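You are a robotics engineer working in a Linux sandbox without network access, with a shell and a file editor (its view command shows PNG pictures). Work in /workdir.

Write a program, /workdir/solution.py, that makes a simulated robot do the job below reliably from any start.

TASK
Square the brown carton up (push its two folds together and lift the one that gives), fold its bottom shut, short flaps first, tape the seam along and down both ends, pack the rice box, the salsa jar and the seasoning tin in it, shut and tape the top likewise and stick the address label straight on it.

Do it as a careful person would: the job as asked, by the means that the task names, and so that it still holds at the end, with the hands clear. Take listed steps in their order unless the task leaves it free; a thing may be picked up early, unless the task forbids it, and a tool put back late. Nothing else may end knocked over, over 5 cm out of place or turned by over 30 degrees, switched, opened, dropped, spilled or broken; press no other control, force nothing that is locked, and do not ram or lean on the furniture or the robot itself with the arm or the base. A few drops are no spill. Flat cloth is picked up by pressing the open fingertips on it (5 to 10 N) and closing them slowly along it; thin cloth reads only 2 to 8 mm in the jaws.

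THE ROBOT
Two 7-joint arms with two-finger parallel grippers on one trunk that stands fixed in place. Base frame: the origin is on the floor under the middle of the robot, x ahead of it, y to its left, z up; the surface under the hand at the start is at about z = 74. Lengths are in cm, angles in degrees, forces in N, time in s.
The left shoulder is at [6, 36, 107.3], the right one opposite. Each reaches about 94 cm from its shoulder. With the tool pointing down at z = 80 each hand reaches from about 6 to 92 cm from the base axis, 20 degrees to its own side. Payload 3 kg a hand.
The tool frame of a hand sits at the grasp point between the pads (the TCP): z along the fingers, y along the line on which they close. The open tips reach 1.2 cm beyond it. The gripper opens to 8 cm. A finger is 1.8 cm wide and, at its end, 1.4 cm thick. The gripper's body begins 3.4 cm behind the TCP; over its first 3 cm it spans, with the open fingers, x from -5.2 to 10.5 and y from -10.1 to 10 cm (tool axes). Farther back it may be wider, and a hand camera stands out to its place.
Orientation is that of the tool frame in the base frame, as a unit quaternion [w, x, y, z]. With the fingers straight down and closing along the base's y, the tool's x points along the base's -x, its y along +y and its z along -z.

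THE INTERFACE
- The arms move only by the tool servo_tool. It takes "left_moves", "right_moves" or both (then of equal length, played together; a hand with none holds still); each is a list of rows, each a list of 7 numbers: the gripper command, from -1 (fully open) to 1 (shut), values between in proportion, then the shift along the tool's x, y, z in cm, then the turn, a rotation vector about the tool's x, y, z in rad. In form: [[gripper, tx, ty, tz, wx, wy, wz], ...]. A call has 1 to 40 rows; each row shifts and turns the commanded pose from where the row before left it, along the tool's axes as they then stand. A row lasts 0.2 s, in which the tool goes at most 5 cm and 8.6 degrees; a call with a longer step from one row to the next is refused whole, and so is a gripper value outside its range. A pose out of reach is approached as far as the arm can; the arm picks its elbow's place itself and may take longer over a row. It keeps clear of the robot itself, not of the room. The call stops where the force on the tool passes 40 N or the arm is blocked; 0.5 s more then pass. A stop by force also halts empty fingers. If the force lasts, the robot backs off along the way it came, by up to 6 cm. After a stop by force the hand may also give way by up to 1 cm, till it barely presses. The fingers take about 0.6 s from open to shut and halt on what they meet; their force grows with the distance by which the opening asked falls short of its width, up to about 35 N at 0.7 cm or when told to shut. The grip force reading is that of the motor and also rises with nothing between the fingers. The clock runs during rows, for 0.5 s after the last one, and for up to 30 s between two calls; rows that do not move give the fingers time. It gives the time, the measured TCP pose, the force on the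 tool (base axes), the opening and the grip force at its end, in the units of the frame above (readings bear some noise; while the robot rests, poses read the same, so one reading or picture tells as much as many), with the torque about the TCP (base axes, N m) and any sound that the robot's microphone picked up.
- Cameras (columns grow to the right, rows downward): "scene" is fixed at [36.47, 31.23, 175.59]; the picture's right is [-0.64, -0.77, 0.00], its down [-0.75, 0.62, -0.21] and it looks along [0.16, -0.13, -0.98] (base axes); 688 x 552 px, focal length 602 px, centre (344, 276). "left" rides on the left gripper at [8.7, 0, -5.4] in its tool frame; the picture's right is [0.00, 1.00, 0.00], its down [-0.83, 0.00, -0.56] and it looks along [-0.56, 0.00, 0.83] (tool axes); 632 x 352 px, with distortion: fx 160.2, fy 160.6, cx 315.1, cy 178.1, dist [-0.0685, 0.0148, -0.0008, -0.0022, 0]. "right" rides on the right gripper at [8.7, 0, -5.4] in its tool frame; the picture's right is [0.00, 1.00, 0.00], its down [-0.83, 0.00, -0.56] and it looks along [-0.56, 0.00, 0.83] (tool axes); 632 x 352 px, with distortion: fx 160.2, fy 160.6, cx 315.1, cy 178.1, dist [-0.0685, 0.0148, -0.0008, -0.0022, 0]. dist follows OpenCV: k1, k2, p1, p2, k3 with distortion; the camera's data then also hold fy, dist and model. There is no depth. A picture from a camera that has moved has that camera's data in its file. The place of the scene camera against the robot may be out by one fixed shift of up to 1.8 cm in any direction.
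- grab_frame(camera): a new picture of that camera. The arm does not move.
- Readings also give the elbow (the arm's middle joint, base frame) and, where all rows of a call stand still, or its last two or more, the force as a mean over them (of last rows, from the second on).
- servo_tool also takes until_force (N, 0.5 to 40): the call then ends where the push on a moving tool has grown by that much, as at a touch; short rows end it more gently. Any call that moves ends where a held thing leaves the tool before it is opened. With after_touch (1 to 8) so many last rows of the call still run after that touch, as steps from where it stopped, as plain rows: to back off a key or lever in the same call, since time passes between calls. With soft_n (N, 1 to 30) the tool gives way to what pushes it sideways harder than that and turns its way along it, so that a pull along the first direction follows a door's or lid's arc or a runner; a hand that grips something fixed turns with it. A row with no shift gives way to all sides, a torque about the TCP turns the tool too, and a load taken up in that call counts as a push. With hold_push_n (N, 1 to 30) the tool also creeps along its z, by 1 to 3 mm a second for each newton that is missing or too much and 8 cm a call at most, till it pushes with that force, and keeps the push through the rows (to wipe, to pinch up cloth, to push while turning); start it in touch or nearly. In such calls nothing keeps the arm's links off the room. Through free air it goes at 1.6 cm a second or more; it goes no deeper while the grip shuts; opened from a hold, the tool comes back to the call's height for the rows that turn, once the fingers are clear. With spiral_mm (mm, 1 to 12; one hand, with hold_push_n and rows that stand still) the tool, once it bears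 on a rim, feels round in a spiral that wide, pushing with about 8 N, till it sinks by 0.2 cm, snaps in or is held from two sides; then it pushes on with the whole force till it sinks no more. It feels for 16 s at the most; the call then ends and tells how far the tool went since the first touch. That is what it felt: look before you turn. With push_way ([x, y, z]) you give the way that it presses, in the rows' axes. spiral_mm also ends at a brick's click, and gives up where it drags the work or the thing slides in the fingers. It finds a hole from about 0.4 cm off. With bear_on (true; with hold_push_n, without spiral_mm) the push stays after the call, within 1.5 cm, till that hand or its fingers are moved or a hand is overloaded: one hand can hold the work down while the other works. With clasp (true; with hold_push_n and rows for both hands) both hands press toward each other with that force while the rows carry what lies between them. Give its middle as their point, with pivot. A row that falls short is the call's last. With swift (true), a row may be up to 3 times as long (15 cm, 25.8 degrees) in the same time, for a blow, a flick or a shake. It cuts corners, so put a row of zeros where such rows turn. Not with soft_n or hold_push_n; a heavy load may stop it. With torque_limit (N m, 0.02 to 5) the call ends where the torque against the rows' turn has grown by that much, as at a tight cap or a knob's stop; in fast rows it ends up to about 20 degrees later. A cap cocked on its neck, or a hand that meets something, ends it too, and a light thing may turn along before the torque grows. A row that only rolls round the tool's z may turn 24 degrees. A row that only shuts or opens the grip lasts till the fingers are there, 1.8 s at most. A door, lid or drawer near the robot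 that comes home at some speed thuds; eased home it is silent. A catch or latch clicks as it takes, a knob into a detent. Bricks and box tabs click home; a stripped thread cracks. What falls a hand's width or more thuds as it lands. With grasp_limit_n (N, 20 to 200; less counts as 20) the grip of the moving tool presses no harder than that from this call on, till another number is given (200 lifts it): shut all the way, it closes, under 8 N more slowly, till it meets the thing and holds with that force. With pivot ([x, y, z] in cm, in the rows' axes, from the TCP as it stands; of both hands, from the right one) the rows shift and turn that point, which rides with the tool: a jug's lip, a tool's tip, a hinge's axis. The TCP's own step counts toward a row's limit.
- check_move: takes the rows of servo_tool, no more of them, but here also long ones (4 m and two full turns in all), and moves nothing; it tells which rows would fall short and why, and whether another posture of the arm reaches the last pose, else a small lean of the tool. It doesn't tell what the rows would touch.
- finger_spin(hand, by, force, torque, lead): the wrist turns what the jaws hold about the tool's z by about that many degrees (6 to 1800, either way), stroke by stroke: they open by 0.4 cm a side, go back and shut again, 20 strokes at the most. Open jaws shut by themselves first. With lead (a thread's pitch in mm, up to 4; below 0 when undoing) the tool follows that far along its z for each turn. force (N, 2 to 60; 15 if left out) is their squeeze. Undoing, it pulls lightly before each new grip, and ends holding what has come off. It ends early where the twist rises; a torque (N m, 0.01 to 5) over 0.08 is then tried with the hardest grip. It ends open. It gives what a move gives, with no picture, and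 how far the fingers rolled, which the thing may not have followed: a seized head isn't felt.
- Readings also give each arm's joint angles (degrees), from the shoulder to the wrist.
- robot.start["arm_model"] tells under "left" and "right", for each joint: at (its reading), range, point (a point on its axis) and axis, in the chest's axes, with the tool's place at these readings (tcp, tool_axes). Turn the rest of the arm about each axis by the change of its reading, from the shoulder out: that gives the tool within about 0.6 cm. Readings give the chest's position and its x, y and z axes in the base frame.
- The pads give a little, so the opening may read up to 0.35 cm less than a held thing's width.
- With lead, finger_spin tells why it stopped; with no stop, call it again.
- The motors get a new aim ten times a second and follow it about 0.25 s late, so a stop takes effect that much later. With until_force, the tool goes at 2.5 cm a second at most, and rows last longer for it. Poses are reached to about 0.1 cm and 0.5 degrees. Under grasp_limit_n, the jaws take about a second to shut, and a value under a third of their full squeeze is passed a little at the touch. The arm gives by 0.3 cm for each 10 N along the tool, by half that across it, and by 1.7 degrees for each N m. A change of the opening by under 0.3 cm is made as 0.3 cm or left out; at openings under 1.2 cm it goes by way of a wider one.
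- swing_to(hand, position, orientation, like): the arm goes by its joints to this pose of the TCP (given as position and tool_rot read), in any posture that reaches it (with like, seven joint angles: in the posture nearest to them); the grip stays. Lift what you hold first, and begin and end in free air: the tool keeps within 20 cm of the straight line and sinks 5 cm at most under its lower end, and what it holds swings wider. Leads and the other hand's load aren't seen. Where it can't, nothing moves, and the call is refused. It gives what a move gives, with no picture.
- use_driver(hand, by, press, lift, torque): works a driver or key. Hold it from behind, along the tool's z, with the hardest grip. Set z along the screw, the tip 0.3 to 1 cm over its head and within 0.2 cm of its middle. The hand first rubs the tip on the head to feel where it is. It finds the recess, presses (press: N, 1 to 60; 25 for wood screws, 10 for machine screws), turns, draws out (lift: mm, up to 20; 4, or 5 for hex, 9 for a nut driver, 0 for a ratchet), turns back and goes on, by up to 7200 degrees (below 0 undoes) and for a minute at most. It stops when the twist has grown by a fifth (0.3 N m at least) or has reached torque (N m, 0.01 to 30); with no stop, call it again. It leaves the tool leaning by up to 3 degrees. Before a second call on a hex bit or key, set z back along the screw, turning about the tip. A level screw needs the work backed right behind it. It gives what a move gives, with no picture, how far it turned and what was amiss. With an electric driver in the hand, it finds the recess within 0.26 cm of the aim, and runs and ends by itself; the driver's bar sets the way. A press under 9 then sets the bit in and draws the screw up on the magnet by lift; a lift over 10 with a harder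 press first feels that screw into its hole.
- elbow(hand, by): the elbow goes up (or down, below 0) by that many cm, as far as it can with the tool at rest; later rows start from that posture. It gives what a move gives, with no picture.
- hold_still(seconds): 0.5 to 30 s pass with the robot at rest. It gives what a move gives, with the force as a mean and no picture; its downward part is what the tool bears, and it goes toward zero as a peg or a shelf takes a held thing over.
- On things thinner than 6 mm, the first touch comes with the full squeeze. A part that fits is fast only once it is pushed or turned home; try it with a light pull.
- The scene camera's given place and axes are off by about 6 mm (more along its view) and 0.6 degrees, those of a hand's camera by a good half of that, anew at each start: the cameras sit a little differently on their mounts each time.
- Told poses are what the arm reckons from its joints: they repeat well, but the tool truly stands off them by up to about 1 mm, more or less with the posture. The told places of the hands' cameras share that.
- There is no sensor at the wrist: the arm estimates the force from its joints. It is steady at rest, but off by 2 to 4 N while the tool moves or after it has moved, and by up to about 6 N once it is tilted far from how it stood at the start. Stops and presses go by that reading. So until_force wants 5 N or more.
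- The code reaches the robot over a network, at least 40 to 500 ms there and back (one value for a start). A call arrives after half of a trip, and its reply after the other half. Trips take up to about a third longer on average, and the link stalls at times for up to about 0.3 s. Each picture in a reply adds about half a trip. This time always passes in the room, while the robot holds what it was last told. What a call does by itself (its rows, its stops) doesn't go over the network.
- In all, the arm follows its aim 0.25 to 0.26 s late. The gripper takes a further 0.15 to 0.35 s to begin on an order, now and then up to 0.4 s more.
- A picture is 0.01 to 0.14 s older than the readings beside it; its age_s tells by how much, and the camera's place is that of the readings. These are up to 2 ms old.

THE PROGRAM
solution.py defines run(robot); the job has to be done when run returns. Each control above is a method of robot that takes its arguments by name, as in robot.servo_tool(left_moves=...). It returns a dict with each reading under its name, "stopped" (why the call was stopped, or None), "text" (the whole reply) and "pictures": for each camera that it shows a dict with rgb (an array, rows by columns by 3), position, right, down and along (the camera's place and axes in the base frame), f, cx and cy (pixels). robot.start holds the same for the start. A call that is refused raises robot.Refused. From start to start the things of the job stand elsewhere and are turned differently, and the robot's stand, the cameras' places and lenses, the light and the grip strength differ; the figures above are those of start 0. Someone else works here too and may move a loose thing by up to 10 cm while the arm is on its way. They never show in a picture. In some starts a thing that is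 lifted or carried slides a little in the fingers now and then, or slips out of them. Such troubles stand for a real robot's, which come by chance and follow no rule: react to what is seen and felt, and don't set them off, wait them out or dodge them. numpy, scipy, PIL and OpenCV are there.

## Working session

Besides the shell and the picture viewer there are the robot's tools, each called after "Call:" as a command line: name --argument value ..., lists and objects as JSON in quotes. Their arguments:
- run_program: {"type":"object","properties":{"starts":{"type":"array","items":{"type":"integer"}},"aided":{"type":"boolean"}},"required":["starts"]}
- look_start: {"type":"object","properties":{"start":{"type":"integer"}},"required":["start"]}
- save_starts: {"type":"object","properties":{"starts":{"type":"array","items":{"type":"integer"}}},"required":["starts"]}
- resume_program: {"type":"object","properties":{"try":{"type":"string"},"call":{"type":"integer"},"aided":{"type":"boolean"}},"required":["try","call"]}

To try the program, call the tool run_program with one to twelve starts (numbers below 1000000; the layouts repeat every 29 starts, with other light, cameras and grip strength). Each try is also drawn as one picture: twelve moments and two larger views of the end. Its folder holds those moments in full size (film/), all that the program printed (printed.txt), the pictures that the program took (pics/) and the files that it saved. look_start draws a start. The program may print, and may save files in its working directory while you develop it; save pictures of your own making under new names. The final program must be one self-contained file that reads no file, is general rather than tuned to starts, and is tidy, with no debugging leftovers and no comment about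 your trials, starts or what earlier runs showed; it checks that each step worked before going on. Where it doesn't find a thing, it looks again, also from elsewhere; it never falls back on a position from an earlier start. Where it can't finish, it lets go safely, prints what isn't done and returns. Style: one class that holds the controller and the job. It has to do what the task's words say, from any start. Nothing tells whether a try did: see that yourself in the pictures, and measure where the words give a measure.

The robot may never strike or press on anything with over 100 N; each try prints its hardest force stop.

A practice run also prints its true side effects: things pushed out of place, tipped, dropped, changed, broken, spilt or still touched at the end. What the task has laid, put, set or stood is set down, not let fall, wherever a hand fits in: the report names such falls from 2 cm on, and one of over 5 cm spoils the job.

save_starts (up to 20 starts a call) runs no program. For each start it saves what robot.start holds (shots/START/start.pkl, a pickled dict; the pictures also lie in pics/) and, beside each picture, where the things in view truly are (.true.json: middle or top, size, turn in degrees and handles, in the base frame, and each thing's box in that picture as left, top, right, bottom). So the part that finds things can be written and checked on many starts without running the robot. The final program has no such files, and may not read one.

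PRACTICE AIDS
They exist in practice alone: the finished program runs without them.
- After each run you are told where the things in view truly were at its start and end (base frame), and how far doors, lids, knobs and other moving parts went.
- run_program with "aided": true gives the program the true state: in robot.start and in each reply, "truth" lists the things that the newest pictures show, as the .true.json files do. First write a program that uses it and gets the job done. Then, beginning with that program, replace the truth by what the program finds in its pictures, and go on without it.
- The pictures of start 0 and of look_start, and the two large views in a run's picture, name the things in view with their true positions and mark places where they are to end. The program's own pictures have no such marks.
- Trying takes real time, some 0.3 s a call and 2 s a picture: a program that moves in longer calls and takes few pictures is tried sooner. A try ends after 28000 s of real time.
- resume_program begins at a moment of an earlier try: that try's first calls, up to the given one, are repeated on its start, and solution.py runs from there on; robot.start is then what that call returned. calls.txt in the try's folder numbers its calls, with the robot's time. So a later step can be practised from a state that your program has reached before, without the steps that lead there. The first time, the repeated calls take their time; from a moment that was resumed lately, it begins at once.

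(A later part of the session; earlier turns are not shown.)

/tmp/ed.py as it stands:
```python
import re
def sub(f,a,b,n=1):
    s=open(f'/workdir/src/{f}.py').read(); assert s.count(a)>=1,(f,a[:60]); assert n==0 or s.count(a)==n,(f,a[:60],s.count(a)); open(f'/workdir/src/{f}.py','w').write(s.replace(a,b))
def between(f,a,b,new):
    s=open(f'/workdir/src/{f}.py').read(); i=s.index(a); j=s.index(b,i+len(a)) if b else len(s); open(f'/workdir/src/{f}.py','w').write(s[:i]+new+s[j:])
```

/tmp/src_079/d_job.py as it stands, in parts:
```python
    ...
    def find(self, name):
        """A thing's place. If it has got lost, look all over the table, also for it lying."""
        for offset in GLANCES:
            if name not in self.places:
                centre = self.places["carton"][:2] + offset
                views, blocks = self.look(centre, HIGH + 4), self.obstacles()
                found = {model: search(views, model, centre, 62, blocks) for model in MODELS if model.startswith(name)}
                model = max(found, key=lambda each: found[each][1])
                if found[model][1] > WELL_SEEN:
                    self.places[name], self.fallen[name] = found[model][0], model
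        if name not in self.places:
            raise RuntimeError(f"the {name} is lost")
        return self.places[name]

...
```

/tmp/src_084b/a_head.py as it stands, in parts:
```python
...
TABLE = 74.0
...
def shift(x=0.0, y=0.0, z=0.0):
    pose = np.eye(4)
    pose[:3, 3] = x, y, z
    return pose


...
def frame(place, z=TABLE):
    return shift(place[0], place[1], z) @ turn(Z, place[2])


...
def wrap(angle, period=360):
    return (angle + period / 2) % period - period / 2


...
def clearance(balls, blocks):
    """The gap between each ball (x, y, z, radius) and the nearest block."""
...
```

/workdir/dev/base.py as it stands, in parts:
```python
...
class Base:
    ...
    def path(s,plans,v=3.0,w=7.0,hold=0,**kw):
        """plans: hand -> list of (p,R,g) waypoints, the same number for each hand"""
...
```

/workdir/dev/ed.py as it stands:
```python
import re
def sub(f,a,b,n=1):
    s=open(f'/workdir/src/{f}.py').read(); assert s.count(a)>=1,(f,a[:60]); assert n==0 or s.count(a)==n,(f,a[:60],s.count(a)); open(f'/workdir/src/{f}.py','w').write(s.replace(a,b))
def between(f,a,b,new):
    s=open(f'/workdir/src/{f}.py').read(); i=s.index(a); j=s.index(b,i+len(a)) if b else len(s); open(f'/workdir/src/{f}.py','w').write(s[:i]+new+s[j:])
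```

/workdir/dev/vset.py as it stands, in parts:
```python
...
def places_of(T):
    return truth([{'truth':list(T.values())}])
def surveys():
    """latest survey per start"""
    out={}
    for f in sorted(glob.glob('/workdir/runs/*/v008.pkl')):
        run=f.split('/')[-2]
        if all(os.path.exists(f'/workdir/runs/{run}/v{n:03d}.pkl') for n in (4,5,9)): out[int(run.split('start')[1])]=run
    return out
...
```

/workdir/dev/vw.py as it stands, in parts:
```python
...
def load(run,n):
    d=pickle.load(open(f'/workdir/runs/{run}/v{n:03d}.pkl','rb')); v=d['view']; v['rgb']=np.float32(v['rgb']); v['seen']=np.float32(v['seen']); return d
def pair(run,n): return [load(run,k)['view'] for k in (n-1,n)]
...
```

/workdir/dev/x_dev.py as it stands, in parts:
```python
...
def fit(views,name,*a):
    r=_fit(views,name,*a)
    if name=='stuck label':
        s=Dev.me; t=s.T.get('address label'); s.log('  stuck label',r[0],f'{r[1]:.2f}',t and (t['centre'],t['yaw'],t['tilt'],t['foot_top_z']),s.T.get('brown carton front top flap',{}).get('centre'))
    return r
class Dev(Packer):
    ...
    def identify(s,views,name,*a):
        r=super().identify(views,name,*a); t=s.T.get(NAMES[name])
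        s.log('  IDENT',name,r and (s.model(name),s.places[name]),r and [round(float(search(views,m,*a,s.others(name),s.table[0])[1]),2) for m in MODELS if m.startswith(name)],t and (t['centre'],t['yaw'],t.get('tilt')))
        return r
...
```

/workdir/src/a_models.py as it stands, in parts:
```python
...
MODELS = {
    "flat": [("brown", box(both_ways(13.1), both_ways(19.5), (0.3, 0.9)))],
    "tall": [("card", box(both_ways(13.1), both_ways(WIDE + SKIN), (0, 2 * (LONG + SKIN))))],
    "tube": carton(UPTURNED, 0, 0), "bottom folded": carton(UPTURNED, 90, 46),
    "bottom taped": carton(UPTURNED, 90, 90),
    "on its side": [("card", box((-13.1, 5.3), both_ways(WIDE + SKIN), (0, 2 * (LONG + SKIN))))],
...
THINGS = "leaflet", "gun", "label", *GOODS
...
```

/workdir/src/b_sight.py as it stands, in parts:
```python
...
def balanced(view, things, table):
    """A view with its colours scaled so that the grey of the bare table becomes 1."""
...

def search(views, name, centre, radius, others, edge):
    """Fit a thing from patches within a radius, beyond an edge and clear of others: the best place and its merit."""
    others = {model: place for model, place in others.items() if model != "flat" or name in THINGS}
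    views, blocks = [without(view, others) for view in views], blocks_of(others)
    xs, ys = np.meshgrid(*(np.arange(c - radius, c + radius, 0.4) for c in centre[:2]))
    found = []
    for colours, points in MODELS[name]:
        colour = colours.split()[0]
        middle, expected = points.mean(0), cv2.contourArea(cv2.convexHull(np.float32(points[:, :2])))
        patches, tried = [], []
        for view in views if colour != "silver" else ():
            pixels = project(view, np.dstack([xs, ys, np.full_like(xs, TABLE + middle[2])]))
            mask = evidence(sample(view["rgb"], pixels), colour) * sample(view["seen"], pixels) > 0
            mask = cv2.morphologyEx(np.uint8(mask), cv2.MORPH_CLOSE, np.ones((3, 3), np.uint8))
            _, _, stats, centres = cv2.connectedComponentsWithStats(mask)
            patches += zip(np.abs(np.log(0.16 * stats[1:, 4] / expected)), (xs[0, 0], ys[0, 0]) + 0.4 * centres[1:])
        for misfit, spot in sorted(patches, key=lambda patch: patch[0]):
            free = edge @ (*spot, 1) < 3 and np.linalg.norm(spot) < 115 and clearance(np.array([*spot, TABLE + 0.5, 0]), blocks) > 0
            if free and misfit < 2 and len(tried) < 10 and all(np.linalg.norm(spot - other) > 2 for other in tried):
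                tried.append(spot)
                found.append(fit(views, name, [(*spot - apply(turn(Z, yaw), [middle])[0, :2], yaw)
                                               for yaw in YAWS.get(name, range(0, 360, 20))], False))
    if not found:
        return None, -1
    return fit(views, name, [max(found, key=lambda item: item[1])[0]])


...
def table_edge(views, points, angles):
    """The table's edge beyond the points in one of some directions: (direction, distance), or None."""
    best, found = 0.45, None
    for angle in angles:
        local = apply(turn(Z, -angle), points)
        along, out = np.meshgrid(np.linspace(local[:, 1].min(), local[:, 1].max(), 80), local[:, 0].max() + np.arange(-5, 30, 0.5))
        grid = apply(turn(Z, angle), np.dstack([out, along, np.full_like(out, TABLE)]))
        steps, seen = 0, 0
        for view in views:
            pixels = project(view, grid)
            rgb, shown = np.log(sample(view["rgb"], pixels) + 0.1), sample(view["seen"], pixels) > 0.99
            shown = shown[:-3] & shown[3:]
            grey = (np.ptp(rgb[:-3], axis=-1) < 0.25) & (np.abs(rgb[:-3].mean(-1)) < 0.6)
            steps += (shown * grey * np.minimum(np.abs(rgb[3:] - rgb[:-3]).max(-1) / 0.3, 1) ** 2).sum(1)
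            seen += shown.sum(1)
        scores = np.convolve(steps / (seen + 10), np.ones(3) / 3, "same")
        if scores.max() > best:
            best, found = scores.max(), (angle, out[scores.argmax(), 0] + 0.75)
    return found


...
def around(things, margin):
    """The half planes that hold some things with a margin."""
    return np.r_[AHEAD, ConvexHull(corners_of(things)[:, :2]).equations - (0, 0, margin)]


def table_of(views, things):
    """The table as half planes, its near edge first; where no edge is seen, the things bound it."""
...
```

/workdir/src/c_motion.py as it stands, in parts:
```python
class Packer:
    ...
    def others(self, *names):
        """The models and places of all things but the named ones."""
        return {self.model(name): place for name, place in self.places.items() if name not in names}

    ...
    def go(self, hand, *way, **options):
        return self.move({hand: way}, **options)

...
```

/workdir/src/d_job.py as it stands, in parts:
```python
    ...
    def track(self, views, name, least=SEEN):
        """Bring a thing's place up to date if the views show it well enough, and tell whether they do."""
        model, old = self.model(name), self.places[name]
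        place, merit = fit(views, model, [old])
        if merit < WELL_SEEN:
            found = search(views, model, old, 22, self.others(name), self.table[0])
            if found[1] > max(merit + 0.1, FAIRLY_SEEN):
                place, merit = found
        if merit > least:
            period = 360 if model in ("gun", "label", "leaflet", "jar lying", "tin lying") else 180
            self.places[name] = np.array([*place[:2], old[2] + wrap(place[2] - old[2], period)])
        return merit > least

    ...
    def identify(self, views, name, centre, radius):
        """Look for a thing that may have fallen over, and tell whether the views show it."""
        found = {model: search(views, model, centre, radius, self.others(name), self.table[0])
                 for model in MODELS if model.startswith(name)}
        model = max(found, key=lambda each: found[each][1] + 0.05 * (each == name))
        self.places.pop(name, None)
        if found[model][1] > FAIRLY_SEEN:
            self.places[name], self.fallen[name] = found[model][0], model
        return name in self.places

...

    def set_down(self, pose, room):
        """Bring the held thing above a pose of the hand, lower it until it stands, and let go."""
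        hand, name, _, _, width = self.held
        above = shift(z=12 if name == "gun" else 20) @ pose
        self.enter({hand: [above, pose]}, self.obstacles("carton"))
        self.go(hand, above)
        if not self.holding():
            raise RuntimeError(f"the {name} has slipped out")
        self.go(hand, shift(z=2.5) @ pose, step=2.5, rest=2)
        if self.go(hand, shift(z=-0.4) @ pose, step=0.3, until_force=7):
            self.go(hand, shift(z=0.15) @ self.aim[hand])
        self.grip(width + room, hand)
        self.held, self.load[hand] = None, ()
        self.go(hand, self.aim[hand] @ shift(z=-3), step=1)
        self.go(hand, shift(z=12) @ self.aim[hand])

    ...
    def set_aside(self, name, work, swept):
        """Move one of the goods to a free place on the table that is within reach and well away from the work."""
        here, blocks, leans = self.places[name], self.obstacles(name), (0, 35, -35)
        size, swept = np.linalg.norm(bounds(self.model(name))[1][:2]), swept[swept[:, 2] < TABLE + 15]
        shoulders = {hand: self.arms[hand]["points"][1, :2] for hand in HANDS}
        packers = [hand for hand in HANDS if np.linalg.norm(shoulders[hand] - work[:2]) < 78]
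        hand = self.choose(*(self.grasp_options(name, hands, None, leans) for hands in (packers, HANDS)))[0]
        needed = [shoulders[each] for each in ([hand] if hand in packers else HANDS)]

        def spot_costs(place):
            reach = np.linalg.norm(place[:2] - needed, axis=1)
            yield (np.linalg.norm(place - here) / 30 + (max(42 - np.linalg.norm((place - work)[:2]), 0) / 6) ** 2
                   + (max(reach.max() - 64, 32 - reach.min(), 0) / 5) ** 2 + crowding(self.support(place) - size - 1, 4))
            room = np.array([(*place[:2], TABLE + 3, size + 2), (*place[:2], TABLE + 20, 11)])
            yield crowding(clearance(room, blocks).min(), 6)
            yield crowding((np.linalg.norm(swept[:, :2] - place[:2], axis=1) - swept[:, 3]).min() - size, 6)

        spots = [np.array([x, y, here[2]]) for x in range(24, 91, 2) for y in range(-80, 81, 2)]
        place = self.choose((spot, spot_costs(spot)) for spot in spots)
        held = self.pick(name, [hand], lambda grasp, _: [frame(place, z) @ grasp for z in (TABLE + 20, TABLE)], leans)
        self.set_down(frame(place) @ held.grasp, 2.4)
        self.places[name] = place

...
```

```bash
cd /workdir; cat > /tmp/e.py <<'E'
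from ed import *
sub('d_job','''key=lambda each: found[each][1] + 0.05 * (each == name))''','''key=lambda each: found[each][1])''')
s=open('/workdir/src/d_job.py').read().replace('self.others(name), self.table[0])','self.others(name), self.table)'); open('/workdir/src/d_job.py','w').write(s)
sub('b_sight','''def search(views, name, centre, radius, others, edge):
    """Fit a thing from patches within a radius, beyond an edge and clear of others: the best place and its merit."""
''','''def search(views, name, centre, radius, others, table):
    """Fit a thing from patches within a radius, on the table and clear of others: the best place and its merit."""
''')
sub('b_sight','''            free = edge @ (*spot, 1) < 3 and np.linalg.norm(spot) < 115 and clearance(np.array([*spot, TABLE + 0.5, 0]), blocks) > 0
''','''            out = table @ (*spot, 1)        # only the near edge is sure
            free = (out[0] < 3 and out.max() < 20 and np.linalg.norm(spot) < 115
                    and clearance(np.array([*spot, TABLE + 0.5, 0]), blocks) > 0)
''')
sub('d_job','''    def set_down(self, pose, room):
        """Bring the held thing above a pose of the hand, lower it until it stands, and let go."""
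''','''    def set_down(self, pose, room, untried=False):
        """Bring the held thing above a pose of the hand, lower it until it stands, and let go."""
''')
sub('d_job','''        if self.go(hand, shift(z=-0.4) @ pose, step=0.3, until_force=7):
            self.go(hand, shift(z=0.15) @ self.aim[hand])
''','''        if self.go(hand, shift(z=-0.4 - untried) @ pose, step=0.3, until_force=7):
            self.go(hand, shift(z=0.15) @ self.aim[hand])
        elif untried:
            self.table = np.r_[self.table, around(self.others(), 0)]
            raise RuntimeError(f"there is no table under the {name}")
''')
sub('d_job','''        self.set_down(frame(place) @ held.grasp, 2.4)
''','''        self.set_down(frame(place) @ held.grasp, 2.4, untried=True)
''')
E
dev/py /tmp/e.py; sed -i 's/s.others(name),s.table\[0\])/s.others(name),s.table)/' dev/x_dev.py
cat > dev/t_survey.py <<'E'
from vset import *
import time
from multiprocessing import Pool
cv2.setNumThreads(1)
PER={'flat':180,'rice':180,'tin':180,'jar':1e-6}
S=surveys()
def job(s):
    run=S[s]; d=load(run,9); P={**{('flat' if k=='carton' else k):v for k,v in load(run,13 if os.path.exists(f'/workdir/runs/{run}/v013.pkl') else 9)['places'].items()},**places_of(d['T'])}; o={}
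    places={'flat':P['flat']}; V=[balanced(v,places,around(places,6)) for v in pair(run,5)+pair(run,9)]
    e1=table_of(V[2:],places)[:1]; e2=table_of(V[2:],{k:v for k,v in P.items() if k in MODELS}); o['edge']=[np.degrees(np.arctan2(*e1[0,1::-1]))%360,np.degrees(np.arctan2(*e2[0,1::-1]))%360,e1[0]@(*P['flat'][:2],1),*(e2@(*P['flat'][:2],1))[:4]]
    V=V[:2]+[balanced(v,places,e1) for v in V[2:]]
    for k in (sys.argv[1:] or THINGS):
        if k not in MODELS: continue
        t=time.time(); p,m=search(V,k,P['flat'],62,places,e1); t=time.time()-t
        mt=fit(V,k,[P[k]])[1] if k in P else 0
        if p is None: o[k]=[9,9,9,m,mt,t]; continue
        places[k]=p
        e=p-P[k] if k in P else p*0; e[2]=wrap(e[2],PER.get(k,360)); o[k]=[*e,m,mt,t]
    return o
R=dict(zip(S,Pool(2).map(job,S)))
print('edge',*[f"{s}:{np.round(r['edge']).astype(int).tolist()}" for s,r in sorted(R.items(),key=lambda x:(x[0]%29,x[0]))])
for k in (sys.argv[1:] or THINGS):
    if k not in MODELS: continue
    A=np.array([r[k] for r in R.values()]); bad=[(s,np.round(r[k][:5],2).tolist()) for s,r in R.items() if (np.hypot(*r[k][:2])>.9 or abs(r[k][2])>6) and k!='leaflet']
    print(f'{k:8} mad',np.median(np.abs(A[:,:3]),0),'merit',np.sort(A[:,3])[:6],np.median(A[:,3]).round(2),'t %.1f'%A[:,5].max(),bad)
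E
time dev/py dev/t_survey.py
```

```text
edge 0:[179, 180, -18, -18, -61, -20, -61] 29:[180, 180, -18, -18, -61, -20, -44] 1:[179, 180, -22, -22, -60, -21, -62] 30:[179, 180, -22, -22, -61, -21, -62] 2:[181, 180, -20, -20, -39, -31, -61] 3:[180, 180, -18, -18, -60, -20, -49] 32:[180, 180, -18, -18, -61, -20, -61] 4:[180, 180, -24, -24, -46, -21, -43] 5:[180, 180, -18, -18, -61, -20, -61] 6:[180, 180, -22, -22, -66, -26, -56] 7:[180, 180, -18, -18, -61, -20, -49] 8:[179, 180, -14, -14, -58, -29, -41] 9:[179, 180, -18, -18, -62, -28, -59] 38:[180, 180, -18, -18, -62, -28, -60] 10:[180, 180, -15, -15, -65, -29, -47] 11:[180, 180, -18, -18, -61, -20, -47] 12:[179, 180, -26, -26, -43, -24, -48] 41:[181, 180, -26, -26, -43, -24, -48] 13:[180, 180, -23, -23, -65, -20, -56] 43:[180, 180, -21, -21, -60, -23, -61] 15:[181, 135, -43, -17, -63, -24, -45] 44:[180, 135, -43, -17, -63, -24, -58] 45:[179, 180, -22, -22, -58, -24, -64] 46:[181, 180, -25, -25, -64, -22, -57] 47:[179, 180, -26, -26, -68, -24, -54] 19:[179, 179, -23, -23, -58, -24, -49] 48:[180, 180, -22, -22, -58, -23, -64] 20:[179, 180, -22, -22, -43, -19, -58] 49:[180, 180, -22, -22, -64, -19, -58] 50:[179, 180, -23, -23, -65, -25, -57] 22:[181, 181, -18, -18, -61, -20, -61] 26:[179, 180, -28, -28, -66, -18, -42] 27:[181, 180, -22, -23, -48, -26, -53]
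leaflet  mad [0.08 0.05 0.21] merit [0.27 0.31 0.31 0.32 0.32 0.33] 0.37 t 5.9 []
gun      mad [0.09 0.08 0.29] merit [0.51 0.53 0.53 0.54 0.55 0.55] 0.6 t 4.9 []
label    mad [0.13 0.12 0.43] merit [0.24 0.32 0.34 0.36 0.42 0.43] 0.51 t 2.3 []
rice     mad [0.11 0.1  1.04] merit [0.5  0.51 0.53 0.61 0.61 0.61] 0.7 t 0.8 [(3, [-0.03, 1.01, 3.38, 0.66, 0.69])]
jar      mad [0.08 0.12 0.  ] merit [0.54 0.55 0.55 0.56 0.56 0.57] 0.63 t 0.7 []
tin      mad [0.12 0.13 1.  ] merit [0.51 0.56 0.57 0.58 0.6  0.6 ] 0.65 t 0.6 [(22, [-0.95, -0.95, -86.77, 0.57, 0.64]), (15, [-1.38, 0.6, -78.65, 0.63, 0.56]), (44, [-1.29, 0.27, -64.8, 0.63, 0.58])]
real	4m2.190s
user	7m18.473s
sys	0m1.536s
```

```bash
cd /workdir; cat > /tmp/e.py <<'E'
from ed import *
sub('b_sight','''            steps += (shown * grey * np.minimum(np.abs(rgb[3:] - rgb[:-3]).max(-1) / 0.3, 1) ** 2).sum(1)
''','''            step = shown * grey * np.minimum(np.abs(rgb[3:] - rgb[:-3]).max(-1) / 0.3, 1) ** 2
            step[6:] *= 1 - np.maximum.accumulate(step)[:-6]        # what lies beyond an edge does not count
            steps += step.sum(1)
''')
sub('b_sight','''    best, found = 0.45, None
''','''    best, found = 0.35, None
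''')
E
dev/py /tmp/e.py; time dev/py dev/t_survey.py none
```

```text
edge 0:[180, 180, -27, -18, -40, -20, -44] 29:[179, 181, -15, -18, -39, -20, -44] 1:[179, 180, -22, -22, -60, -23, -38] 30:[178, 180, -22, -22, -61, -23, -38] 2:[179, 180, -20, -20, -39, -31, -61] 3:[180, 180, -14, -52, -19, -14, -39] 32:[180, 180, -52, -18, -39, -20, -49] 4:[180, 180, -24, -24, -62, -21, -43] 5:[181, 180, -18, -18, -39, -20, -61] 6:[180, 180, -22, -22, -43, -26, -56] 7:[180, 180, -14, -46, -20, -13, -38] 8:[179, 180, -14, -14, -31, -29, -41] 9:[180, 180, -17, -17, -38, -31, -60] 38:[179, 180, -18, -18, -38, -28, -42] 10:[179, 180, -15, -15, -65, -29, -47] 11:[180, 180, -31, -18, -61, -20, -47] 12:[179, 180, -26, -26, -43, -24, -48] 41:[180, 180, -26, -26, -43, -24, -48] 13:[180, 180, -23, -23, -65, -20, -41] 43:[180, 180, -21, -21, -60, -20, -48] 15:[136, 135, -17, -17, -63, -24, -45] 44:[134, 135, -17, -17, -63, -24, -46] 45:[179, 180, -22, -22, -58, -24, -64] 46:[180, 180, -25, -25, -44, -22, -39] 47:[181, 180, -26, -26, -68, -24, -54] 19:[179, 179, -23, -23, -31, -22, -49] 48:[180, 180, -22, -22, -32, -23, -49] 20:[180, 180, -22, -22, -43, -19, -40] 49:[180, 180, -22, -22, -64, -28, -40] 50:[179, 179, -23, -23, -65, -26, -56] 22:[180, 181, -36, -18, -39, -20, -43] 26:[180, 180, -41, -28, -66, -18, -42] 27:[181, 181, -22, -22, -49, -26, -42]
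real	0m13.424s
user	0m23.380s
sys	0m0.413s
```

```bash
cd /workdir; cat > /tmp/e.py <<'E'
from ed import *
sub('b_sight','''            step = shown * grey * np.minimum(np.abs(rgb[3:] - rgb[:-3]).max(-1) / 0.3, 1) ** 2
            step[6:] *= 1 - np.maximum.accumulate(step)[:-6]        # what lies beyond an edge does not count
            steps += step.sum(1)
''','''            steps += (shown * grey * np.minimum(np.abs(rgb[3:] - rgb[:-3]).max(-1) / 0.3, 1) ** 2).sum(1)
''')
sub('b_sight','''            grey = (np.ptp(rgb[:-3], axis=-1) < 0.25) & (np.abs(rgb[:-3].mean(-1)) < 0.6)
''','''            grey = (np.ptp(rgb[:-3], axis=-1) < 0.25) * np.clip(2 - np.abs(rgb[:-3].mean(-1) - 0.1) / 0.27, 0, 1)
''')
E
dev/py /tmp/e.py; sed -i 's/        if scores.max() > best:/        LOG.append((angle,scores.max(),out[scores.argmax(), 0])) if "LOG" in globals() else 0\n&/' src/b_sight.py; time dev/py dev/t_survey.py none; cat > /tmp/a.py <<'E'
import sys; sys.path.insert(0,'/workdir/dev')
from vset import *
import see
for run in ('084_start44','078_start15','084_start29','084_start32'):
    see.LOG=[]; P={'flat':load(run,13)['places']['carton']}; V=[balanced(v,P,around(P,6)) for v in pair(run,9)]
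    table_of(V,P); L=np.array(see.LOG[:100]); print(run,L[::4].round(2)[:,1].tolist(),L[0,0],L[L[:,1].argmax()])
E
dev/py /tmp/a.py; sed -i '/LOG.append/d' src/b_sight.py
```

```text
edge 0:[179, 180, -18, -18, -61, -20, -61] 29:[180, 180, -18, -18, -61, -32, -60] 1:[179, 180, -22, -22, -60, -21, -62] 30:[179, 180, -22, -22, -61, -23, -62] 2:[181, 180, -20, -20, -61, -31, -61] 3:[180, 180, -18, -18, -60, -20, -49] 32:[180, 180, -18, -18, -61, -20, -61] 4:[180, 180, -24, -24, -62, -21, -59] 5:[180, 180, -18, -18, -61, -20, -61] 6:[180, 180, -22, -22, -66, -26, -56] 7:[180, 180, -18, -18, -61, -20, -49] 8:[179, 180, -14, -14, -58, -29, -64] 9:[179, 180, -18, -17, -62, -31, -59] 38:[179, 180, -18, -18, -62, -31, -60] 10:[180, 180, -15, -15, -65, -29, -56] 11:[180, 180, -18, -18, -61, -32, -61] 12:[179, 180, -26, -26, -43, -25, -48] 41:[179, 180, -26, -26, -43, -24, -48] 13:[180, 180, -23, -23, -65, -20, -56] 43:[181, 180, -21, -21, -60, -23, -61] 15:[136, 136, -17, -17, -63, -23, -46] 44:[134, 135, -17, -17, -63, -24, -58] 45:[179, 180, -22, -22, -58, -24, -64] 46:[181, 180, -25, -25, -64, -22, -57] 47:[179, 180, -26, -26, -68, -24, -54] 19:[179, 179, -23, -23, -58, -24, -64] 48:[180, 180, -22, -22, -58, -23, -64] 20:[179, 180, -22, -22, -63, -28, -58] 49:[180, 180, -22, -22, -64, -28, -58] 50:[179, 180, -23, -22, -65, -25, -57] 22:[181, 181, -18, -18, -61, -20, -61] 26:[180, 180, -28, -28, -66, -18, -55] 27:[181, 180, -22, -23, -69, -26, -53]
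084_start44 [0.07, 0.08, 0.09, 0.11, 0.13, 0.16, 0.27, 0.48, 0.55, 0.35, 0.22, 0.17, 0.28, 0.29, 0.22, 0.16, 0.16, 0.18, 0.3, 0.4, 0.21, 0.17, 0.16, 0.15, 0.14] 104.53410685377483 [133.53   0.57 -47.88]
real	0m13.186s
user	0m23.101s
sys	0m0.347s
Traceback (most recent call last):
  File "/tmp/a.py", line 5, in <module>
    see.LOG=[]; P={'flat':load(run,13)['places']['carton']}; V=[balanced(v,P,around(P,6)) for v in pair(run,9)]
                          ~~~~^^^^^^^^
  File "/workdir/dev/vw.py", line 4, in load
    d=pickle.load(open(f'/workdir/runs/{run}/v{n:03d}.pkl','rb')); v=d['view']; v['rgb']=np.float32(v['rgb']); v['seen']=np.float32(v['seen']); return d
                  ~~~~^^^^^^^^^^^^^^^^^^^^^^^^^^^^^^^^^^^^^^^^^^
FileNotFoundError: [Errno 2] No such file or directory: '/workdir/runs/078_start15/v013.pkl'
```

```bash
cd /workdir; sed -i 's/best, found = 0.35, None/best, found = 0.4, None/' src/b_sight.py; pkill -f t_plan; dev/go.sh ""
```

```text
(no output)
```

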